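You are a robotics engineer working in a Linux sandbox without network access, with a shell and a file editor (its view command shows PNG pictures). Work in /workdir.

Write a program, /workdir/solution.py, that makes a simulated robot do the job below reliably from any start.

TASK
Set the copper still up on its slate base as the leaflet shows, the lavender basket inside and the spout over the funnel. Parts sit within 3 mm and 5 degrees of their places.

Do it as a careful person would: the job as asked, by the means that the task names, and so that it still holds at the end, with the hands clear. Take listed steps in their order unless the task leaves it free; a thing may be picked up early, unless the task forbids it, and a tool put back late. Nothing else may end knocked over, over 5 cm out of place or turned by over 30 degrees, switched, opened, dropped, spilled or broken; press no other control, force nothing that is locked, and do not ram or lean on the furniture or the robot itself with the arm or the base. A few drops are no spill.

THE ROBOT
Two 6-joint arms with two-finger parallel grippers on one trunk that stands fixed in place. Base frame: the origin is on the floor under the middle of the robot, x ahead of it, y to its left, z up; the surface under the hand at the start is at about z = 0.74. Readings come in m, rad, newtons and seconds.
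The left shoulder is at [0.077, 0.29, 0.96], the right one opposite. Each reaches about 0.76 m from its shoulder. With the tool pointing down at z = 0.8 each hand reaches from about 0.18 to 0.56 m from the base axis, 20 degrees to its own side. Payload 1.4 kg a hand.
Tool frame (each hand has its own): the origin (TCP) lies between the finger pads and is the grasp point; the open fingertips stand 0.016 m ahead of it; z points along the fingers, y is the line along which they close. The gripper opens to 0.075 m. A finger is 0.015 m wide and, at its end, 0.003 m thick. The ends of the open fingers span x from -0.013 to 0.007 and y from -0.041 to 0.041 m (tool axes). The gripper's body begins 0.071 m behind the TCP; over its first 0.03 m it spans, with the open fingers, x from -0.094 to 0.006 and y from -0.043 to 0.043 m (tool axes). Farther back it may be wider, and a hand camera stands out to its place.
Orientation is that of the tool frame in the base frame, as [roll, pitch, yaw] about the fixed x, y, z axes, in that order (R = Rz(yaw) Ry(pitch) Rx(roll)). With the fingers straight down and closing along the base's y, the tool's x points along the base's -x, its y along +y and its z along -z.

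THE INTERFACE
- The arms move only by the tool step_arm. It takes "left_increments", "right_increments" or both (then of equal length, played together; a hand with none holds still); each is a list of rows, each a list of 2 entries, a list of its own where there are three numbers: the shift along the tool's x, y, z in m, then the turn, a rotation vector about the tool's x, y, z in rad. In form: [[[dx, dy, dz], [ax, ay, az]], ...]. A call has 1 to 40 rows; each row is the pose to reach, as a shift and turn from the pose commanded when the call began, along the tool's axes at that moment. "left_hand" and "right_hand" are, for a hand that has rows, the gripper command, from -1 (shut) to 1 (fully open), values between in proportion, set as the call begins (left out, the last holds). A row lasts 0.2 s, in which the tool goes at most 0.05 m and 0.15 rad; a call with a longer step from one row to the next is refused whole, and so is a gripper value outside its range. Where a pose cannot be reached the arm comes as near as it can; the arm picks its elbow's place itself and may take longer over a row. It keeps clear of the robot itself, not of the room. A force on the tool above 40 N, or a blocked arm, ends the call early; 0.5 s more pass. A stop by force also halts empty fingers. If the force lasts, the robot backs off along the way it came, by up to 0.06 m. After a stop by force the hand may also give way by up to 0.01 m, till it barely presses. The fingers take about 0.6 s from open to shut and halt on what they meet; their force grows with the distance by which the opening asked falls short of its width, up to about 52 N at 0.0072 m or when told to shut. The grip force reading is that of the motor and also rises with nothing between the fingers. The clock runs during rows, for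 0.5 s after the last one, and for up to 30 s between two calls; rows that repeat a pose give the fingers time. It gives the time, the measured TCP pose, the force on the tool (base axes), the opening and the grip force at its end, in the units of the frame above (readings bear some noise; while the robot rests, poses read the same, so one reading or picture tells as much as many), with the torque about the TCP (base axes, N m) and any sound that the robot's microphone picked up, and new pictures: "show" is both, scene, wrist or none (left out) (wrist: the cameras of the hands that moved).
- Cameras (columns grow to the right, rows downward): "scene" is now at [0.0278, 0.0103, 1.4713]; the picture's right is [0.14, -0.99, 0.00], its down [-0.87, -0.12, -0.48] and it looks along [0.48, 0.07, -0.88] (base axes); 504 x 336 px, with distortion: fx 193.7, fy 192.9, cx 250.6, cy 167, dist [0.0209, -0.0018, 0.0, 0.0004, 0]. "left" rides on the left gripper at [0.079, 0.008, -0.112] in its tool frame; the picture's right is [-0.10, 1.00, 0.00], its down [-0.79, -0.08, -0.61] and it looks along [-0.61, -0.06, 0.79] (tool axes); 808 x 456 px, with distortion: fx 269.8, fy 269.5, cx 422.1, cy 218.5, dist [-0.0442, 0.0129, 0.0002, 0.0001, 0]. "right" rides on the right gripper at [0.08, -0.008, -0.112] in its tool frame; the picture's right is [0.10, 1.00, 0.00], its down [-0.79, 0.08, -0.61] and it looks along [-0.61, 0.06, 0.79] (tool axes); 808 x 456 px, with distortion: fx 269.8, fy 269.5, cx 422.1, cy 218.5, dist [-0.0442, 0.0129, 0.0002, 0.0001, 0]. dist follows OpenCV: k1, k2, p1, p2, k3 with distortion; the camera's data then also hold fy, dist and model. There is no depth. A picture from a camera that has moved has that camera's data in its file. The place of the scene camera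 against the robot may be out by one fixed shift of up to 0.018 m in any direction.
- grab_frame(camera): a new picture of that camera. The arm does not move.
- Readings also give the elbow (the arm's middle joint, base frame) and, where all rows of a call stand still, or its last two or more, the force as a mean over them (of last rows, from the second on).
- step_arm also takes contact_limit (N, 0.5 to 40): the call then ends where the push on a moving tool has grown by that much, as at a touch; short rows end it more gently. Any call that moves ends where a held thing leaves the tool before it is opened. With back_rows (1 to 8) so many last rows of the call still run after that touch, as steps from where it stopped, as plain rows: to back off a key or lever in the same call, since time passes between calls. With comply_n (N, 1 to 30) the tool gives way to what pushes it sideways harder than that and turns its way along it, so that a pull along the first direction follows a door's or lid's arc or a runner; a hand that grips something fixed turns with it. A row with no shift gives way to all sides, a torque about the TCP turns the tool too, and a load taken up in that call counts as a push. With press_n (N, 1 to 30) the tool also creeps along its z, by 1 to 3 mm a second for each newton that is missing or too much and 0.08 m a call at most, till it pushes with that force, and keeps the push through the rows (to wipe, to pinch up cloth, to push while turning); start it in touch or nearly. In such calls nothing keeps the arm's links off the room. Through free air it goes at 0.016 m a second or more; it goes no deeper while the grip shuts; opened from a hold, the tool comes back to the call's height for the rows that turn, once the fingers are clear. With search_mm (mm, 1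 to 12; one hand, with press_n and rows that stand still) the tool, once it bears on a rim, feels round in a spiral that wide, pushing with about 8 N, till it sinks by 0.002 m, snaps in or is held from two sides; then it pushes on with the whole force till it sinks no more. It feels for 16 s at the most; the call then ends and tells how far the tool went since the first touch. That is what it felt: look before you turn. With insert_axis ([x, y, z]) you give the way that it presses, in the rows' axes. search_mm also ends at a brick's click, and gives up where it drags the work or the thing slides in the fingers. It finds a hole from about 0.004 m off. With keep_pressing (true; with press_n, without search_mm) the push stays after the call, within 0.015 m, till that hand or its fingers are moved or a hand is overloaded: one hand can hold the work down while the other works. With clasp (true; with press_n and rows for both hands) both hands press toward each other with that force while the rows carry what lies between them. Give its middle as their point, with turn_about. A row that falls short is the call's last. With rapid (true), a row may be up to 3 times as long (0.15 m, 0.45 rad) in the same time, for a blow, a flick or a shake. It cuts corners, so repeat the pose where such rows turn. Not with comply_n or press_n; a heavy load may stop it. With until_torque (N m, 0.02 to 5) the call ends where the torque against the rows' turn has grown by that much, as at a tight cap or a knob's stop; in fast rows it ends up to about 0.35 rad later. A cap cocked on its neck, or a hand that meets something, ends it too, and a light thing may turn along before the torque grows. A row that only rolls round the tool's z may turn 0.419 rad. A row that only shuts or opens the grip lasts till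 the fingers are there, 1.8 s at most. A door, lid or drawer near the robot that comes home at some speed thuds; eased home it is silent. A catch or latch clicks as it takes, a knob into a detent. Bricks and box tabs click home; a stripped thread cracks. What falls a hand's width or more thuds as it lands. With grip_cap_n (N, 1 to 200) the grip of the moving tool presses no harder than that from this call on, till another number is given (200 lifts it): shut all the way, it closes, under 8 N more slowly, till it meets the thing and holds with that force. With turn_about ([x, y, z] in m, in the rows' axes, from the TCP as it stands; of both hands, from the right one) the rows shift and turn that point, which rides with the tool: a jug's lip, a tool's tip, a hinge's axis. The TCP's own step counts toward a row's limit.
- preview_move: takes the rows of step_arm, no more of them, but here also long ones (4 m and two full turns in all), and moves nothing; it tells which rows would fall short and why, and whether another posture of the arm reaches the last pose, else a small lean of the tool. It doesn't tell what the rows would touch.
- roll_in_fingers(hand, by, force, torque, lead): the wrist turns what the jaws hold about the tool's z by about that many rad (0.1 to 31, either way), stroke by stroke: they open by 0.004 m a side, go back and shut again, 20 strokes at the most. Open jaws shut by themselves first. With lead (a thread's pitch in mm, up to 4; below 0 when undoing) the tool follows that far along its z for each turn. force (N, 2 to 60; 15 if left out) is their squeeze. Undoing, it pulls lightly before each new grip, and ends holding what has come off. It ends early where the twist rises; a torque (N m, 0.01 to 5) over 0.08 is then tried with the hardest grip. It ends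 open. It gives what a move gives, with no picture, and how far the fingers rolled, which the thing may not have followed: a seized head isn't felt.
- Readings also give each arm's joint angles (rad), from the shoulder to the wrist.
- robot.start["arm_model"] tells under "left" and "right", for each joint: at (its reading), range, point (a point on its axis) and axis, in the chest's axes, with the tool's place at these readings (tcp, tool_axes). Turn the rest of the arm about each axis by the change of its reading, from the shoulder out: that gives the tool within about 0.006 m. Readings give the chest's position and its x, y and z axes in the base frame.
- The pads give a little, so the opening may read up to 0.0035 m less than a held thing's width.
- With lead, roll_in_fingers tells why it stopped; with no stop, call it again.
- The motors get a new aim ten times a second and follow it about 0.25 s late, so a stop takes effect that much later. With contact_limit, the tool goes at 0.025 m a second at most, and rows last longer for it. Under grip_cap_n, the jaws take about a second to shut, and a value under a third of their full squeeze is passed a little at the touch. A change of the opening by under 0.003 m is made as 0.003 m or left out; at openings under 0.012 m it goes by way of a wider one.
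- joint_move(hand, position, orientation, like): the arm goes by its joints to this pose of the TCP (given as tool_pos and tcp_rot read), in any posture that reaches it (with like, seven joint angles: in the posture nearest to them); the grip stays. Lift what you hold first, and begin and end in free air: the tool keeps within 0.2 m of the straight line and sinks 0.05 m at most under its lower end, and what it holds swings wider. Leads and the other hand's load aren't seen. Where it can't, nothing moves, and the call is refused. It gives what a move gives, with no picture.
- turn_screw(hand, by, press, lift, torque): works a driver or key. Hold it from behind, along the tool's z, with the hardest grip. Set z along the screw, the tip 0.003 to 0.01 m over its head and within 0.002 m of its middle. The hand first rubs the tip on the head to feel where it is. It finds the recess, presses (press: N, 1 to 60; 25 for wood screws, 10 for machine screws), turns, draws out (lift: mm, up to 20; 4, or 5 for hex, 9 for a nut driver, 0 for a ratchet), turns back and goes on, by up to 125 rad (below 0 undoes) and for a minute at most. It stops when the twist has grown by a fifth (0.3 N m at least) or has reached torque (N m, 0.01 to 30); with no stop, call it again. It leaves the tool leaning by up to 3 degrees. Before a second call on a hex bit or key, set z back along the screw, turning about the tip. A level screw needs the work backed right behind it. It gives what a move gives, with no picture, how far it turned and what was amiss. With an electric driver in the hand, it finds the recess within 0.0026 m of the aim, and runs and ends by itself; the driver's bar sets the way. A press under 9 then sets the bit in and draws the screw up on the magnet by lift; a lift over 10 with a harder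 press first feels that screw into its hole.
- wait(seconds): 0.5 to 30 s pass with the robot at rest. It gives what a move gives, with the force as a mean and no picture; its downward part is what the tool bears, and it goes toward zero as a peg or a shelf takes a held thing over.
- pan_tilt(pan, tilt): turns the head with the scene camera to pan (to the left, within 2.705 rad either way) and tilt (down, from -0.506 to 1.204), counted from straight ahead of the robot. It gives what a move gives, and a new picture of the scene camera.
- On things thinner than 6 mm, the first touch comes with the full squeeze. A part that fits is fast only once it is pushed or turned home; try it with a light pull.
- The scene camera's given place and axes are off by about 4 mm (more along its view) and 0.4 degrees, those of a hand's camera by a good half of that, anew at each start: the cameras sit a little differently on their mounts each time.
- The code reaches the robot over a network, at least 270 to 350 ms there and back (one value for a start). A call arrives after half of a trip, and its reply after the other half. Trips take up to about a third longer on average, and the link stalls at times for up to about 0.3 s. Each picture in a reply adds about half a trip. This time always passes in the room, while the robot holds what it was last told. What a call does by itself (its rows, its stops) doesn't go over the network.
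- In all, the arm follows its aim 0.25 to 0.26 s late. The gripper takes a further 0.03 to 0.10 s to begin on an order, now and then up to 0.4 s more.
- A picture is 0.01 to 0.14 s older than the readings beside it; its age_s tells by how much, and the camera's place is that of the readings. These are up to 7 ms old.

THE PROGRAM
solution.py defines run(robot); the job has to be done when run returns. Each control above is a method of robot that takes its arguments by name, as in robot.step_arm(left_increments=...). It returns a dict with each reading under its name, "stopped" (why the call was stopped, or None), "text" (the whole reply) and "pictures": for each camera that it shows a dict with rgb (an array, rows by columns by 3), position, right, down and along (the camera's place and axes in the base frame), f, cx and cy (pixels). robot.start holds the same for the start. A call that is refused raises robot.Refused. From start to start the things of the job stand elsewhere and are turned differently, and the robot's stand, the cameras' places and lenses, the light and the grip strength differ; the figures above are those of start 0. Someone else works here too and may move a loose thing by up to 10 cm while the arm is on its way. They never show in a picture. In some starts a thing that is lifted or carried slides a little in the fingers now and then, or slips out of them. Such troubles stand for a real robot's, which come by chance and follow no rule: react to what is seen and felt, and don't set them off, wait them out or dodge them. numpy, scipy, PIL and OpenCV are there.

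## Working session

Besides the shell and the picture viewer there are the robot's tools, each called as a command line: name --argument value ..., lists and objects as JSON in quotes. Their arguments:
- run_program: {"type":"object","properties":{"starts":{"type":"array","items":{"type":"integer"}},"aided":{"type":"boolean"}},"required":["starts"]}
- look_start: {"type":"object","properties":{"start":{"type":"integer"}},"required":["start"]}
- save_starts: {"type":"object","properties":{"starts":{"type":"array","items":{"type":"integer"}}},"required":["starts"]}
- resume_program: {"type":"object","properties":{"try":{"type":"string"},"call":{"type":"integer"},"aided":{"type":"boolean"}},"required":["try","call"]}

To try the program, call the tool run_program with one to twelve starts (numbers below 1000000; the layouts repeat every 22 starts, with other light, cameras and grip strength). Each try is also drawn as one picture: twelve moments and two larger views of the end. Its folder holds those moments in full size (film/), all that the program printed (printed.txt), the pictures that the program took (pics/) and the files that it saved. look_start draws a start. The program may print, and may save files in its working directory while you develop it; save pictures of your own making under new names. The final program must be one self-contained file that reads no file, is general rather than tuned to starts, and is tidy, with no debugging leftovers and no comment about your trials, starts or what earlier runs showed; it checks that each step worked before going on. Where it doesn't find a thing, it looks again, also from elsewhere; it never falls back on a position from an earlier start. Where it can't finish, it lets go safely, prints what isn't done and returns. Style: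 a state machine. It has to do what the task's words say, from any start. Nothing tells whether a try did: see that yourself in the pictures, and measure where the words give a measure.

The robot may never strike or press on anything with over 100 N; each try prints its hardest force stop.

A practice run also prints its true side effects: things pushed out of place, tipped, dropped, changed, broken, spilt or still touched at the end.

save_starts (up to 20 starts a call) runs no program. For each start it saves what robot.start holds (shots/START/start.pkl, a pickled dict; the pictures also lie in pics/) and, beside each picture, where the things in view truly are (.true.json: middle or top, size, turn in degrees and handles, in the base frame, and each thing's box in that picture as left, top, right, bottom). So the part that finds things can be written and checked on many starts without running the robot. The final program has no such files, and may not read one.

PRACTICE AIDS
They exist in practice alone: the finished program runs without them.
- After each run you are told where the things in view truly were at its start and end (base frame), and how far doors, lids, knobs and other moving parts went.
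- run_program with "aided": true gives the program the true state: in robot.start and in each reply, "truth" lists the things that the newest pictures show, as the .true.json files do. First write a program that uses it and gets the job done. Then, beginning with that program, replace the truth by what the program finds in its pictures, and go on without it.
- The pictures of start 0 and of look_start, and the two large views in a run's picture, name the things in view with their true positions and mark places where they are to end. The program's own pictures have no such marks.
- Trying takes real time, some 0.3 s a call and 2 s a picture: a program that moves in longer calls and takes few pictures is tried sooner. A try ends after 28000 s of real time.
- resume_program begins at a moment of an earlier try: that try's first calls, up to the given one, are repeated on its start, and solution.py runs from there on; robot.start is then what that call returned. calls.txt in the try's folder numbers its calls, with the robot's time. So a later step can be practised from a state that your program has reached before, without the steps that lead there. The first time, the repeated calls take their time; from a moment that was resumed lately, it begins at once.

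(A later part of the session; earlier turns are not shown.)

```bash
cd /workdir && cat src/65_plan*
```

```text
# ---------------------------------------------------------------- grasps and moves

SPINS = np.arange(0, 360, 15) * DEG
FINGERTIP = np.array([-1.5, 0, 14.8]) * MM
FULL_GAP = 75 * MM
STANDOFF = 38 * MM
GRASP = np.dtype([("tool", float, (4, 4)), ("point", float, 3), ("width", float), ("gap", float), ("cost", float),
                  ("kind", int)])
Move = collections.namedtuple("Move", "cost hand grasp goal onto")


def back(distance):
    return shift(z=-distance)


def band(frames, width, depths, tilts, cost=0.0, square=0, rooms=(9, 5)):
    """Grasps across a width (mm), closing along the y of each frame; the tips pass its origin by a depth.

    They lean from its z by the tilts (degrees); those that lean by `square` are the surest.
    """
    rows = []
    for depth, tilt, room in itertools.product(depths, tilts, rooms):
        row = np.zeros(len(frames), GRASP)
        row["tool"] = frames @ pose(rot_y(np.pi - tilt * DEG)) @ shift(*depth * MM * Z - FINGERTIP)
        row["point"], row["width"], row["gap"] = frames[:, :3, 3], width * MM, min((width + 2 * room) * MM, FULL_GAP)
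        row["cost"] = cost + ((abs(tilt) - square) / 30) ** 2 + (max(depths) - depth) / 2
        rows.append(row)
    return rows


def around(z, width, depths, cost=0.0, most=100, square=0):
    return band(shift(z=z * MM) @ pose(rot_z(SPINS)), width, depths, range(-most, most + 1, 10), cost, square)


def hoop(radius, z):
    return [row for side in (1, -1) for row in band(
        pose(rot_z(SPINS)) @ pose(rot_z(side * np.pi / 2), (radius * MM, 0, z * MM)), 4.1, (10,), range(-40, 41, 10))]


def along_pipe():
    slope, rows = np.arctan2(19.1, 133), []
    for x, half in itertools.product((42, 62, 88, 114), (0, SPINS[1] / 2)):
        frames = pose(rot_y(np.pi / 2 + slope), (x * MM, 0, (25 - (x - 7) * np.tan(slope)) * MM)) @ pose(rot_z(SPINS + half))
        rows += band(frames, 12, (9, 6.5, 4), (-115, -90, -65, 65, 90, 115), ((x - 62) / 40) ** 2, 90, (9, 5, 3))
    for x, z in ((0, 2.5), (140, -22.5)):
        rows += band(shift(x * MM, 0, z * MM) @ pose(rot_z(SPINS)), 20.6, (6,), range(-140, 141, 20), 14, 90)
    return rows


BANDS = {"burner": lambda: around(17, 49.8, (4.5, 3)), "wide stand": lambda: hoop(48.15, 53.5),
         "boiler": lambda: around(70, 57.6, (6, 4.5, 3)), "basket": lambda: around(50.5, 13.8, (7, 5)),
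         "dome": lambda: around(73.5, 23, (7.5, 5)), "flask": lambda: around(23, 44, (8, 6)) + around(49, 23, (5,), 1),
         "funnel": lambda: around(29.5, 40.4, (7, 5)), "tall stand": lambda: hoop(38.15, 83.5),
         "pot": lambda: around(79, 23, (10, 6)), "pipe": along_pipe,
         "thermometer": lambda: around(45, 11.8, (5, 3.5), most=130, square=60)}


def tightness(clearance, usual, least):
    return np.where(clearance > least, np.square(usual / np.maximum(clearance, least)), np.inf)


@functools.cache
def grasps(name):
    """A table of grasps with a column for each spin. Those of one kind differ only in depth and opening."""
    table = np.array(BANDS[name]())
    tools, distance = table["tool"].reshape(-1, 4, 4), MESHES[name].distance
    fingers, radii = finger_points(table["gap"].ravel())
    near = np.min([(distance(apply(tools @ back(d), fingers)) - radii).min(1) for d in (0, 8 * MM, 16 * MM)], 0)
    far = (distance(apply(tools, HAND_SPHERES[:, :3])) - HAND_SPHERES[:, 3]).min(1)
    table["cost"] += (tightness(near, 3.5 * MM, 1.2 * MM) + tightness(far, 6 * MM, 2 * MM)).reshape(table.shape)
    places = np.column_stack([tools[:, :3, :3].reshape(-1, 9), table["point"].reshape(-1, 3)]).round(3) + 0.0
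    table["kind"] = np.unique(places, axis=0, return_inverse=True)[1].reshape(table.shape)
    return table[np.isfinite(table["cost"]).any(1)]


def alike_spins(name):
    """Which spins of a grasp are the same by the part's symmetry."""
    period = 1 if name in ROUND else len(SPINS) // 4 if "stand" in name else len(SPINS)
    return np.subtract.outer(np.arange(len(SPINS)), np.arange(len(SPINS))) % period == 0


def above_table(tools, gaps):
    fingers, radii = finger_points(gaps, FINGER_SPHERES[::4])
    return (((apply(tools, fingers)[..., 2] - radii).min(-1) > TABLE_Z)
            & ((apply(tools, HAND_SPHERES[:, :3])[..., 2] - HAND_SPHERES[:, 3]).min(-1) > TABLE_Z))


class Planner:
    """Chooses hand and grasp. Where one grasp can't serve both ends, the part goes by the table or the other hand."""

    STOPOVER_COST = 8.0

    def __init__(self, world, room):
        self.world, self.room = world, room
        self.random = np.random.default_rng(0)
        self.mishaps = {hand: [] for hand in HANDS}

    def strain(self, hand, tools):
        """The cost of reaching tool poses, with the ways to them and up from them, and of earlier mishaps there."""
        stops = (tools, tools @ back(STANDOFF), shift(z=50 * MM) @ tools)
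        margin = np.min([self.world.arms[hand].solve(M)[1] for M in stops], 0)
        cost = np.where(margin > 0.05, np.square(np.maximum(0.3 - margin, 0) / 0.12), np.inf)
        for M in self.mishaps[hand]:
            cost += 3 * np.exp(-np.square((tools - M)[..., :3, :] / (0.7, 0.7, 0.7, 0.04)).sum((-1, -2)))
        return cost

    def rate(self, hand, name, M, table):
        """For each grasp of a table, the cost of holding the part so at the pose M."""
        tools = M @ table["tool"]
        cost = np.where(np.isfinite(table["cost"]) & above_table(tools, table["gap"]), self.strain(hand, tools), np.inf)
        least = np.full(cost.shape + (3,), np.inf)
        for rise, retreat in ((0, 0), (0, 15 * MM), (0, STANDOFF), (25 * MM, 0), (50 * MM, 0)):
            left = np.isfinite(cost) & (least[..., 1:].min(-1) > MM)
            if left.any():
                stops = shift(z=rise) @ tools[left] @ back(retreat)
                least[left] = np.minimum(least[left], self.room.clearances(hand, stops, table["gap"][left], [name]))
        return (cost + tightness(least[..., 0] + 2 * MM, 4 * MM, 2.5 * MM) + tightness(least[..., 1], 4 * MM, 1.5 * MM)
                + tightness(least[..., 2], 12 * MM, 3 * MM))

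    def direct(self, hand, name, seat, pick, put):
        table, solve = grasps(name), self.world.arms[hand].solve
        q0, q1 = (solve(M @ table["tool"])[0] for M in (self.world.things[name].pose, seat))
        cost = (table["cost"] + pick)[:, :, None] + put[:, None] + np.where(alike_spins(name), 0, np.inf)
        cost += 0.3 * np.abs(q0[:, :, None] - q1[:, None])[..., 3:].sum(-1)
        kind, i, j = np.unravel_index(cost.argmin(), cost.shape)
        return Move(cost[kind, i, j], hand, table[kind, i], seat @ pose(rot_z(SPINS[j] - SPINS[i])), "seat")

    @contextlib.contextmanager
    def built_up_to(self, step):
        """Imagines the parts before a step of the leaflet in their seats."""
        things = self.world.things
        loose = {name: things[name].pose for name in list(SEATS)[:list(SEATS).index(step)]}
        for name in loose:
            things[name].pose = things["base"].pose @ SEATS[name].pose
        try:
            yield
        finally:
            for name, M in loose.items():
                things[name].pose = M

    def time_to_fetch(self, name):
        """The step before which a part has to be brought out, as the still would be in the way later; or None."""
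        def cost(step):
            """The mean of the three best grasps at a step; a missing one counts as a poor one."""
            with self.built_up_to(step), self.room.arms_parked():
                costs = np.min([table["cost"] + self.rate(hand, name, M, table) for hand in HANDS], 0).ravel()
            return np.r_[np.minimum(costs[cheapest(costs, 3, table["kind"].ravel())], 40), 20, 20, 20][:3].mean() + 20 * np.isinf(costs).all()

        table, M = grasps(name), self.world.things[name].pose
        steps, at_its_turn = list(SEATS)[:list(SEATS).index(name)], cost(name)
        if at_its_turn < self.STOPOVER_COST or not steps:
            return None
        costs = np.array([cost(step) for step in steps])
        return steps[np.flatnonzero(costs <= costs.min() + 1)[-1]] if costs.min() < at_its_turn - self.STOPOVER_COST else None

    def choose(self, name, seat, ways, giver=None):
        """The best next move of a part onto its seat, the table or into the air; or None."""
        hands = [hand for hand in HANDS if hand != giver]
        table, M = grasps(name), self.world.things[name].pose
        with self.room.arms_parked(hands):
            picks = {hand: self.rate(hand, name, M, table) for hand in hands}
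        with self.built_up_to(name), self.room.arms_parked():
            puts = {hand: self.rate(hand, name, seat, table) for hand in HANDS}
        moves = [self.direct(hand, name, seat, picks[hand], puts[hand]) for hand in hands if "seat" in ways]
        if all(move.cost > 2 * self.STOPOVER_COST for move in moves):
            firsts = {hand: (table["cost"] + picks[hand]).ravel() for hand in hands}
            seconds = {hand: (table["cost"] + np.where(alike_spins(name), puts[hand][:, None], np.inf).min(-1)).ravel()
                       for hand in HANDS}
            handed_on = {hand: np.minimum(cost, table["cost"].ravel() + 3 * self.STOPOVER_COST) for hand, cost in seconds.items()}
            for onto, poses, costs in self.stopovers(name):
                if onto in ways and len(poses):
                    rest = handed_on if (name, onto) == ("pipe", "table") else seconds
                    with self.room.arms_parked():
                        moves += self.by_way_of(name, onto, poses, costs, firsts, rest)
        return min((move for move in moves if np.isfinite(move.cost)), key=lambda move: move.cost, default=None)

    def stopovers(self, name):
        """Sets of poses, each alike but for place and yaw, in which a part can wait for a new grasp; with costs."""
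        mesh, random = MESHES[name], self.random
        rests = [("table", roll, TABLE_Z) for roll in resting_rolls(name)[:2 if name in ("pipe", "funnel") else 1]]
        if name == "pipe":
            rests += [("table", 72 * DEG, TABLE_Z), ("table", -72 * DEG, TABLE_Z)]
            rests += itertools.product(["air"], np.array([0, 30, -30, 60, -60]) * DEG, (0.85, 0.94))
        for onto, roll, height in rests:
            x, y, yaw = random.uniform((0.2, -0.4, 0), (0.58, 0.5, 2 * np.pi), (3000 if onto == "table" else 600, 3)).T
            poses = pose(rot_z(yaw), np.column_stack([x, y, 0 * x])) @ lying(mesh, rot_x(roll), height)
            points = apply(poses, mesh.spheres[::3, :3])
            free = self.room.distances(points, 0, [name]).min(1)
            if onto == "table":
                free = np.minimum(free, (points[..., :2] - (self.room.near_edge, self.room.right_edge)).min((1, 2)))
            cost = tightness(free, 35 * MM, 15 * MM)
            chosen = cheapest(cost + random.uniform(0, 6, len(cost)), 400)
            yield onto, poses[chosen], cost[chosen]

    def by_way_of(self, name, onto, poses, costs, firsts, seconds):
        """Moves to the best of some stopover poses, each with the cost of the whole way to the seat."""
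        table, moves = grasps(name).ravel(), []
        level = above_table(poses[0] @ table["tool"], table["gap"])
        for giver, taker in itertools.product(firsts, seconds):
            a, b = (cheapest(np.where(level, cost, np.inf), 70, table["kind"]) for cost in (firsts[giver], seconds[taker]))
            if not len(a) or not len(b) or (onto == "air" and giver == taker):
                continue
            first = costs[:, None] + firsts[giver][a] + self.strain(giver, poses[:, None] @ table["tool"][a])
            second = seconds[taker][b] + self.strain(taker, poses[:, None] @ table["tool"][b])
            crowding = hands_crowding(table[a], table[b]) if onto == "air" else np.zeros((len(a), len(b)))
            second = (np.float32(second)[:, None] + np.float32(crowding)).min(-1)
            k, i = np.unravel_index(cheapest((first + second).ravel(), 120), first.shape)
            if not len(k):
                continue
            first = costs[k] + firsts[giver][a[i]] + self.rate(giver, name, poses[k], table[a[i]])
            for n in cheapest(first + second[k, i], 5, k):
                M, grasp, parked = poses[k[n]], table[a[i[n]]], dict(self.room.bodies)
                if onto == "air":
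                    self.room.set_arm(giver, M @ grasp["tool"], grasp["gap"])
                with self.built_up_to(name):
                    rest = (seconds[taker][b] + self.rate(taker, name, M, table[b])).min()
                self.room.bodies = parked
                moves.append(Move(first[n] + rest + self.STOPOVER_COST, giver, grasp, M, onto))
        return moves

    def outlet(self, hand, name, grasp, goal, onto):
        """Where a held part can go with the grasp as it now is: its goal, a like seat, else the table; or None."""
        options = [] if goal is None else [(onto, goal[None], 0.0)]
        if onto == "seat":
            options.append((onto, goal @ pose(rot_z(SPINS[alike_spins(name)[0]])), 3.0))
        for way, poses, costs in itertools.chain(options, (entry for entry in self.stopovers(name) if entry[0] == "table")):
            costs = costs + self.rate(hand, name, poses, np.repeat(grasp[None], len(poses)))
            if np.isfinite(costs).any():
                return Move(costs.min(), hand, grasp, poses[costs.argmin()], way)
        return None

    def lookout(self, hand, places, weights, gap, load, earlier):
        """The worth of a hand's best free view of some weighted places, away from earlier views; and the tool's pose."""
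        yaw, pitch, roll, distance = self.random.uniform((-2.2, -0.2, -1.9, 0.08), (2.2, 1.1, 1.9, 0.3), (1500, 4)).T
        targets = places[self.random.choice(len(places), len(yaw), p=weights / weights.sum())]
        tools = pose(pointing_down(yaw, pitch, roll), targets) @ pose(p=-distance[:, None] * Z)
        tools = np.concatenate([tools[self.world.arms[hand].solve(tools)[1] > 0.15], PARK[hand][None]])
        cameras = tools @ MOUNT[hand]
        worth = sharpness(cameras, places) * weights
        worth /= 1 + tightness(self.room.clearances(hand, tools, gap, load=load, rough=True).min(1), 20 * MM, 30 * MM)[:, None]
        for view in earlier:
            worth *= 1 - np.exp(-np.square((cameras[:, :3, 3] - view.eye) / 0.12).sum(1, keepdims=True))
        best = np.argsort(-worth.sum(1))[:20]
        worth = [worth[k] @ in_sight(cameras[k, :3, 3], places, self.world.obstacles()) for k in best]
        return max(worth), tools[best[np.argmax(worth)]]


def sharpness(cameras, places):
    """From 0 to 1: how well hand cameras at poses show each of some places."""
    x, y, z = np.moveaxis(apply(inverse(cameras), places), -1, 0)
    framed = (np.abs(x) < 1.3 * z) & (np.abs(y) < 0.72 * z) & ((y < -0.12 * z) | (np.abs(x) > 0.7 * z))
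    return framed * np.minimum(0.2 ** 2 / (x * x + y * y + z * z), 1)


def cheapest(costs, count, kinds=None):
    """The indices of the lowest finite costs, only one of each kind."""
    order = np.argsort(costs, kind="stable")
    if kinds is not None:
        order = order[np.sort(np.unique(kinds[order], return_index=True)[1])]
    return order[np.isfinite(costs[order])][:count]


def hands_crowding(firsts, seconds):
    """The cost of two hands holding one part at once, for each pair of grasps."""
    def spheres(table):
        fingers, radii = finger_points(table["gap"], FINGER_SPHERES[::6])
        solid = np.vstack([HAND_SPHERES[:32:2], HAND_SPHERES[32:], (*-HAND, 50 * MM)])
        return np.concatenate([apply(table["tool"], fingers), apply(table["tool"], solid[:, :3])], 1), np.r_[radii, solid[:, 3]]

    (a, radii), (b, _) = spheres(firsts), spheres(seconds)
    gaps = [(cdist(b.reshape(-1, 3), one) - radii).min(1).reshape(b.shape[:2]) - radii for one in a]
    return tightness(np.min(gaps, -1), 25 * MM, 10 * MM)


# ---------------------------------------------------------------- the leaflet

def on_base(ring, height, yaw=0):
    return pose(rot_z(yaw * DEG), (ring * MM, 0, height * MM))


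Seat = collections.namedtuple("Seat", "pose support depth cover")
SEATS = {  # in the leaflet's order: the pose on the base, what carries the part, how deep it enters, and what goes over it
    "burner": Seat(on_base(WIDE_RING, 18), "base", 8 * MM, "wide stand"),
    "wide stand": Seat(on_base(WIDE_RING, 18, 45), "base", 8 * MM, "boiler"),
    "boiler": Seat(on_base(WIDE_RING, 70), "wide stand", 8 * MM, "basket"),
    "basket": Seat(on_base(WIDE_RING, 113.3), "boiler", 34 * MM, "dome"),
    "dome": Seat(on_base(WIDE_RING, 132), "boiler", 16 * MM, "pipe"),
    "flask": Seat(on_base(SMALL_RING, 18), "base", 8 * MM, "funnel"),
    "funnel": Seat(on_base(SMALL_RING, 59.6), "flask", 14.4 * MM, "pot"),
    "tall stand": Seat(on_base(MIDDLE_RING, 18, 45), "base", 8 * MM, "pot"),
    "pot": Seat(on_base(MIDDLE_RING, 100), "tall stand", 8 * MM, "pipe"),
    "pipe": Seat(on_base(WIDE_RING, 215), "dome", 13 * MM, "thermometer"),
    "thermometer": Seat(on_base(WIDE_RING, 241), "pipe", 14 * MM, None)}
```

```bash
cd /workdir && cat src/80_job*
```

```text
# ---------------------------------------------------------------- the job

SURVEY = {  # x, y, z of the tool, then yaw, pitch and roll in degrees
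    "left": ((0.25, 0.45, 1.0, 10, 0, 5), (0.33, 0.28, 0.94, 15, -15, -5), (0.26, 0.04, 0.96, 35, -10, 30),
             (0.33, 0.08, 0.99, -30, 0, 0), (0.5, 0.07, 0.98, -25, 50, 100), (0.48, 0.22, 0.96, 50, 15, 65),
             (0.47, 0.31, 0.96, -75, -5, 40), (0.47, 0.45, 0.96, 20, 12, 0)),
    "right": ((0.28, -0.32, 1.0, 0, 0, 0), (0.29, -0.24, 0.95, 80, 20, 80), (0.33, -0.18, 0.93, -40, -25, -25),
              (0.26, -0.08, 0.97, 45, -5, 40), (0.47, -0.06, 0.94, 15, 10, 15), (0.46, -0.12, 0.95, 45, 55, -95),
              (0.44, -0.28, 0.95, 85, -15, -25), (0.53, -0.31, 0.94, -10, 10, -30))}
ANY_WAY, ASIDE = ("seat", "table", "air"), ("table",)


class Job:
    """The state machine. Each state is a method that gives the next one."""

    MOST_SETBACKS, MOST_LOOKS = 10, 14
    NEAR_ENOUGH, TRUE_ENOUGH = 2.2 * MM, 3.2 * DEG

    def __init__(self, robot):
        self.world = World()
        self.things = self.world.things
        self.room = Room(self.world)
        self.planner = Planner(self.world, self.room)
        self.arms = {hand: Arm(robot, self.room, hand) for hand in HANDS}
        self.agenda = None
        self.setbacks = collections.Counter()
        self.missing = {}
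        self.move = self.giver = self.last_view = None

    def run(self):
        state = self.survey
        while state is not None:
            state = self.enter(state)

    def enter(self, state):
        try:
            return state()
        except Trouble as trouble:
            print(f"{self.name}: {trouble}")
            self.setbacks[self.name] += 1
            if state in (self.grasp, self.lift, self.lower):
                self.planner.mishaps[self.arm.hand].append(self.arm.tool)
            return self.recover if self.setbacks[self.name] <= self.MOST_SETBACKS else self.give_up

    @property
    def name(self):
        return self.agenda[0][0] if self.agenda else "the still"

    @property
    def part(self):
        return self.things[self.name]

    @property
    def arm(self):
        return self.arms[self.move.hand]

    # ------------------------------------------------------------ seeing

    def observe(self, arm, retake=True):
        """Fits an arm's new picture, and notes the things that are not where they were thought to be."""
        world = self.world
        view = self.last_view = arm.view()
        world.age()
        before, doubtful = world.snapshot(), {self.name} & set(world.known())
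        for _ in range(2):
            world.restore(before, [view])
            sure = [name for name in world.known() if name not in doubtful]
            world.fit([view], sure, fingers=arm.held() is None, search=True)
            wrong = {name for name in sure if self.things[name].holder is None and misfits(world, view, name)}
            doubtful |= wrong
            if not wrong:
                break
        if retake and doubtful - {self.name}:
            world.restore(before)
            arm.stay(picture=True)
            return self.observe(arm, False)
        for name in sorted(doubtful):
            if not refit(world, view, name):
                self.missing[name] = world.in_room(self.things[name])[:3, 3]
        arm.calibration.play = view.play.copy()
        for each in self.arms.values():
            each.refresh()
        return view

    def look_at(self, places, weights, earlier=()):
        """Takes a picture of some weighted places, from elsewhere than the earlier views."""
        options = []
        for arm in self.arms.values():
            if arm.hand != self.giver:
                with self.room.arms_parked([other(arm.hand)] if self.giver is None else []):
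                    worth, tool = self.planner.lookout(arm.hand, places, weights, arm.gap, arm.load(), earlier)
                options.append((worth * (0.3 if arm.held() is not None else 1.0 if arm.parked() else 1.4), arm, tool))
        _, arm, tool = max(options, key=lambda option: option[0])
        if other(arm.hand) != self.giver:
            self.arms[other(arm.hand)].park()
        arm.travel(tool, picture=True)
        return self.observe(arm)

    def examine(self, names, earlier=()):
        """Takes another picture of some known parts."""
        places = np.vstack([apply(self.world.in_room(self.things[name]), MESHES[name].spheres[::4, :3]) for name in names])
        return self.look_at(places, np.ones(len(places)), earlier)

    def find(self, name, volume, views, rolls, heights=(TABLE_Z,), guesses=()):
        poses = itertools.chain(guesses, racked(self.world, name), candidates(volume, name, rolls, heights))
        if locate(self.world, views, name, poses):
            self.missing.pop(name, None)
        return name not in self.missing

    def find_all(self, names, volume, views):
        for name in names:
            rolls = likely_rolls(name) if name in SMALL else [0.0]
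            self.missing[name] = None
            if not self.find(name, volume, views, rolls):
                self.missing[name] = apply(next(candidates(volume, name, rolls)), MESHES[name].centre)
            elif name not in ("block", "pipe"):
                volume.barred |= volume.footprint(MESHES[name], self.things[name].pose)

    def map_table(self, views):
        """Finds the table's edges, the large parts, then the small ones between them, and what else stands there."""
        fit_afresh(self.world, views)
        views = [view for view in views if not misfits(self.world, view, "base")]
        volume = Volume(views)
        self.room.near_edge, self.room.right_edge = volume.table_edges()
        volume.keep_to_table(self.room.near_edge, self.room.right_edge)
        volume.barred |= volume.footprint(MESHES["base"], self.things["base"].pose)
        self.find_all(LARGE, volume, views)
        between = Volume(views, self.world.obstacles())
        between.on_table = volume.on_table
        between.barred = ndimage.binary_dilation(volume.large_things(self.world), iterations=2)
        self.find_all(SMALL, between, views)
        fit_afresh(self.world, views)
        self.room.set_clutter(volume.clutter(volume.large_things(self.world)))
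        for arm in self.arms.values():
            arm.refresh()

    def seek(self, name):
        """Looks for a thing round its last place, then wherever the table has not yet been seen well."""
        thing, views, last, volume = self.things[name], [], self.missing[name], Volume()
        thing.pose = thing.holder = None
        volume.keep_to_table(self.room.near_edge, self.room.right_edge)
        volume.barred = self.room.heights > Volume.LOW_CLUTTER
        places = np.vstack([self.room.open_places(), last])
        doubt = np.exp(-np.linalg.norm((places - last)[:, :2], axis=1) / 0.06) + 0.01
        at_seat = name in SEATS and np.linalg.norm((self.place(name)[:3, 3] - last)[:2]) < 0.1
        doubt[-1] += 8 * at_seat
        for _ in range(self.MOST_LOOKS):
            view = self.look_at(places, doubt, views)
            views.append(view)
            volume.add(view, self.world.obstacles(view))
            doubt *= 1 - 0.75 * np.sqrt(sharpness(view.camera, places)) * in_sight(view.eye, places, self.world.obstacles(view))
            guesses = askew(name, self.place(name)) if at_seat and len(views) in (2, 4) else ()
            if len(views) % 2 == 0 and self.find(name, volume, views, likely_rolls(name), (TABLE_Z, TABLE_Z + 18 * MM), guesses):
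                self.room.set_clutter(self.room.heights * (volume.barred | ~volume.footprint(thing.mesh, thing.pose, 25 * MM)))
                return
        raise Trouble(f"the {name} is nowhere to be seen")

    def seek_missing(self):
        while self.missing:
            self.seek(next(iter(self.missing)))

    # ------------------------------------------------------------ places

    def place(self, name):
        return self.things["base"].pose @ SEATS[name].pose

    def mouth(self, name):
        """The middle of a part's upper opening."""
        return apply(self.things[name].pose, MESHES[name].corners[:, 2].max() * Z)

    def seat_for(self, goal):
        """The part's place, shifted to suit what carries it, and with the goal's turn if that is free."""
        ideal, support = self.place(self.name), SEATS[self.name].support
        R = ideal[:3, :3] @ rot_z(nearest_like_spin(self.name, heading(goal[:3, 0]) - heading(ideal[:3, 0])))
        if support == "base":
            return pose(R, ideal[:3, 3])
        mouth = self.mouth(support)
        if self.name == "pipe":
            far = self.mouth("pot")
            R = rot_z(heading(far - mouth))
            return pose(R, (*((mouth + far) / 2 - 0.07 * R[:, 0])[:2], ideal[2, 3]))
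        way = (ideal[:3, 3] - mouth)[:2]
        return pose(R, (*mouth[:2] + way * min(1, 0.6 * MM / (np.linalg.norm(way) + 1e-9)), ideal[2, 3]))

    def sits_right(self, name, grace=0.0):
        thing = self.things[name]
        if thing.pose is None or thing.holder is not None or name in self.missing:
            return False
        off = inverse(self.place(name)) @ thing.pose
        yaw = heading(off[:3, 0])
        angle = max(angle_between(off[:3, 2], Z), abs(wrap(yaw - nearest_like_spin(name, yaw))))
        middle = thing.mesh.centre * (name == "pipe", 0, 1)
        return np.linalg.norm(apply(off, middle) - middle) < self.NEAR_ENOUGH * (1 + grace) and angle < self.TRUE_ENOUGH * (1 + grace)

    def done(self):
        return [name for name in SEATS if self.agenda is not None and (name, ANY_WAY) not in self.agenda]

    def disturbed(self):
        """The parts that were seated and no longer seem to be."""
        return [name for name in self.done() if not self.sits_right(name, 0.5 + 0.12 * self.setbacks[name])]

    def headroom(self, M, least):
        """The rise, from a least one on, at which the part at a pose is free of all around it."""
        for rise in least + np.arange(0, 60, 5) * MM:
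            points = apply(shift(z=rise) @ M, self.part.mesh.spheres[:, :3])
            if self.room.distances(points, 0, [self.name]).min() > 11 * MM:
                return rise
        return least

    def farthest_back(self, arm, tool, gap):
        """The pose straight back from a grasp that gives the best overview, if the arm can get there."""
        stops = tool @ pose(p=-np.arange(STANDOFF, 0.12, 0.012)[:, None] * Z)
        free = self.room.clearances(arm.hand, stops, gap, [self.name])[:, 1:].min(1) > 8 * MM
        free &= arm.calibration.solve(stops)[1] > 0.06
        return stops[max(np.cumprod(free).sum() - 1, 0)]

    # ------------------------------------------------------------ states

    def survey(self):
        """Pictures the table from both hands, calibrates the arms and finds everything."""
        views = []
        for arm in self.arms.values():
            arm.swing(PARK[arm.hand])
        for aside in (0.0, 0.03):
            for arm in self.arms.values():
                for x, y, z, *angles in SURVEY[arm.hand]:
                    with contextlib.suppress(Trouble):
                        arm.swing(pose(pointing_down(*np.radians(angles)), (x - aside, y + aside, z + aside)), picture=True)
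                        views.append(arm.view())
                arm.swing(PARK[arm.hand])
            if locate_base(self.world, views):
                self.map_table(views)
                return self.take_stock
        raise Trouble("the slate base is nowhere to be seen")

    def take_stock(self):
        """Finds what the survey missed, and notes the parts that have to be brought out before the still is built."""
        self.seek_missing()
        self.agenda = [(name, ANY_WAY) for name in SEATS]
        for name in SEATS:
            self.things[name].pose = levelled(name, self.things[name].pose)
            step = self.planner.time_to_fetch(name)
            if step is not None:
                self.agenda.insert(self.agenda.index((step, ANY_WAY)), (name, ASIDE))
        return self.plan

    def plan(self):
        """Chooses the next move."""
        self.seek_missing()
        if self.giver is None and self.disturbed():
            return self.go_back
        if not self.agenda:
            return self.inspect
        ways = self.agenda[0][1] if self.giver is None else ANY_WAY[:2]
        if ways == ANY_WAY and self.sits_right(self.name):
            self.agenda.pop(0)
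            return self.plan
        self.part.pose = levelled(self.name, self.part.pose)
        self.move = self.planner.choose(self.name, self.place(self.name), ways, self.giver)
        if self.move is not None:
            return self.approach
        if ways == ASIDE and not self.sits_right(self.name, 3):
            self.agenda.pop(0)
            return self.plan
        self.examine([self.name])
        raise Trouble("no grasp is within reach")

    def approach(self):
        """Comes up to the part in two stages, with a picture at each."""
        arm, grasp, planned = self.arm, self.move.grasp, self.part.pose
        if self.giver is None:
            self.arms[other(arm.hand)].park()
        arm.travel(self.farthest_back(arm, planned @ grasp["tool"], grasp["gap"]), grasp["gap"], picture=True)
        for near in (False, True):
            if near:
                arm.line(self.part.pose @ grasp["tool"] @ back(STANDOFF), 18 * MM, rest=2, picture=True)
            self.observe(arm)
            corners = self.part.mesh.corners
            moved = np.linalg.norm(apply(self.part.pose, corners) - apply(planned, corners), axis=1).max()
            if self.missing or moved > 7 * MM:
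                raise Trouble("things are not as they were")
        return self.grasp

    def grasp(self):
        arm, grasp = self.arm, self.move.grasp
        goal = self.part.pose @ grasp["tool"]
        arm.line(goal, start=goal @ back(STANDOFF - 6 * MM))
        arm.home_in(goal, 1.0 * MM, FINGERTIP, 2)
        if np.linalg.norm(arm.miss(goal, FINGERTIP)) > 3.5 * MM:
            raise Trouble("the fingers met something")
        arm.grip(0.0)
        if not self.gripping(grasp["width"]):
            raise Trouble(f"the fingers shut to {arm.gap / MM:.0f} mm")
        M = inverse(arm.tool) @ self.part.pose
        M[1, 3] -= apply(M, grasp["point"])[1]
        self.world.put(self.name, M, np.r_[np.array([1, 0.6, 1]) * MM, np.array([1.5, 2.5, 1.5]) * DEG], arm.hand, grasp["point"])
        arm.refresh()
        return self.lift

    def gripping(self, width):
        return max(width - 4.5 * MM, 1.5 * MM) < self.arm.gap < width + 3.5 * MM

    def lift(self):
        """Frees the part: from the other hand, or straight up from where it stood."""
        arm = self.arm
        if self.giver is not None:
            giver, self.giver = self.arms[self.giver], None
            giver.grip(giver.gap + 18 * MM)
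            giver.line(giver.tool @ back(STANDOFF))
            giver.park()
        else:
            arm.line(shift(z=self.headroom(self.world.in_room(self.part), 28 * MM)) @ arm.tool)
        return self.carry

    def carry(self):
        """Brings the part over its goal and looks at both."""
        arm = self.arm
        for _ in range(3):
            if not self.gripping(self.move.grasp["width"]):
                raise Trouble("the part has left the fingers")
            grasp = self.move.grasp.copy()
            grasp["tool"] = inverse(self.part.pose)
            move = self.planner.outlet(arm.hand, self.name, grasp, self.move.goal, self.move.onto)
            if move is None:
                raise Trouble("the part can't be set down as it is held")
            self.move = move
            rise = {"seat": self.headroom(move.goal, SEATS[self.name].depth + 12 * MM), "table": 22 * MM, "air": 0}[move.onto]
            arm.travel(shift(z=rise) @ move.goal @ grasp["tool"], picture=True)
            self.observe(arm)
            if self.missing:
                raise Trouble("things are not as they were")
            slid = self.part.pose @ grasp["tool"]
            if np.linalg.norm(turn_vector(slid[:3, :3])) < 6 * DEG:
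                break
        return self.offer if self.move.onto == "air" else self.lower

    def offer(self):
        """Holds the part still for the other hand."""
        self.giver = self.move.hand
        self.world.put(self.name, self.world.in_room(self.part), np.repeat([1.5 * MM, 1 * DEG], 3), about=self.move.grasp["point"])
        self.arm.refresh()
        return self.plan

    def lower(self):
        """Lets the part straight down till it rests."""
        arm, onto_seat = self.arm, self.move.onto == "seat"
        goal = self.seat_for(self.move.goal) if onto_seat else self.move.goal
        tool, foot = goal @ inverse(self.part.pose), self.part.pose[:3, 3]
        start = shift(z=max(arm.miss(tool, foot)[2], 0)) @ tool
        entry = shift(z=(SEATS[self.name].depth if onto_seat else 0) + 4 * MM) @ tool
        arm.line(shift(z=3 * MM) @ entry, start=start)
        arm.line(entry)
        arm.home_in(entry, (0.9 if onto_seat else 2) * MM, foot, 4)
        for push in (0.8 * MM, 4 * MM):
            arm.line(shift(z=-push) @ tool, 6 * MM, free=False)
            height = arm.miss(tool, foot)[2]
            if height < 1.8 * MM:
                break
        if onto_seat and height > min(0.6 * SEATS[self.name].depth, 7 * MM):
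            raise Trouble(f"it stays {height / MM:.0f} mm above its seat")
        return self.release

    def release(self):
        arm, gap = self.arm, self.move.grasp["gap"]
        arm.relax()
        M = self.world.in_room(self.part)
        arm.grip(gap)
        if self.move.onto == "seat":
            tip = (2.5 if self.name == "funnel" else 0.5) * DEG
            seated = pose(rot_z(heading(M[:3, 0])), (self.seat_for(M)[:3, 3] + (*M[:2, 3], self.place(self.name)[2, 3])) / 2)
            self.world.put(self.name, seated, [1.1 * MM, 1.1 * MM, 0.5 * MM, tip, tip, 1.5 * DEG])
        else:
            self.world.put(self.name, M, np.repeat([2 * MM, 3 * DEG], 3), about=self.part.mesh.centre)
        arm.refresh()
        arm.line(self.farthest_back(arm, arm.tool, gap), 14 * MM, rest=2, picture=True)
        self.observe(arm)
        return self.check

    def check(self):
        """Goes on if the part sits in its place, or lies where it was to wait."""
        if self.move.onto == "seat":
            grace = 0.12 * self.setbacks[self.name]
            if not self.sits_right(self.name, grace) and not self.missing:
                self.examine([self.name], [self.last_view])
            if not self.sits_right(self.name, grace):
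                raise Trouble("it does not sit in its place")
        if self.move.onto == "seat" or self.agenda[0][1] == ASIDE:
            self.agenda.pop(0)
        else:
            self.setbacks[self.name] += 1
        return self.plan

    def go_back(self):
        """Looks again at a disturbed part, and if it is off, has all that covers it taken off and put on again."""
        chain = self.disturbed()[:1]
        self.examine(chain, [self.last_view])
        if chain[0] not in self.disturbed() or self.missing:
            return self.plan
        while SEATS[chain[-1]].cover in self.done():
            chain.append(SEATS[chain[-1]].cover)
        self.agenda[:0] = [(name, ASIDE) for name in chain[:0:-1] if self.sits_right(name, 4)] + [(name, ANY_WAY) for name in chain]
        self.setbacks[chain[0]] += 1
        raise Trouble(f"the {chain[0]} has left its place")

    def recover(self):
        """Gets the hands free and the picture of things right again after a setback."""
        if self.agenda is None:
            return self.give_up if self.room.heights is None else self.take_stock
        arm = self.arm if self.move is not None else None
        if arm is not None and arm.held() is not None:
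            if self.gripping(self.move.grasp["width"]):
                arm.relax()
                arm.line(shift(z=self.headroom(self.world.in_room(self.part), 0)) @ arm.tool)
                self.missing.pop(self.name, None)
                self.seek_missing()
                return self.carry
            self.missing[self.name] = apply(self.world.in_room(self.part), self.part.mesh.centre)
            self.part.pose = self.part.holder = None
            arm.refresh()
        if arm is not None and arm.hand != self.giver:
            arm.relax()
            arm.grip(self.move.grasp["gap"])
            if self.room.clearances(arm.hand, arm.tool[None], arm.gap).min() < 12 * MM:
                arm.line(arm.tool @ back(STANDOFF), rest=2, picture=True)
                self.observe(arm)
        return self.plan

    def inspect(self):
        """Looks the finished still over, and takes the hands away."""
        self.examine(["funnel", "flask"], [self.last_view])
        if self.missing or self.disturbed():
            return self.plan
        for arm in self.arms.values():
            arm.park()
        print("The still is set up.")
        return None

    def give_up(self):
        """Sets down what is in the hand, takes the hands away and tells what is left."""
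        for arm in self.arms.values():
            with contextlib.suppress(Trouble):
                if arm.held() is not None:
                    self.missing.clear()
                    self.move = self.move._replace(goal=None, onto="table")
                    for state in (self.carry, self.lower):
                        state()
            with contextlib.suppress(Trouble):
                if arm.held() is not None or arm.hand == self.giver:
                    arm.grip(FULL_GAP)
                    arm.line(arm.tool @ back(STANDOFF))
                arm.park()
        print("Not done: " + ", ".join(name for name in SEATS if name not in self.done() or name in self.disturbed()))


def nearest_like_spin(name, yaw):
    """Of the turns about its axis that leave a part the same, the nearest to a yaw."""
    period = np.pi / 2 if "stand" in name else 2 * np.pi
    return yaw if name in ROUND else period * np.round(yaw / period)


def run(robot):
    Job(robot).run()
```

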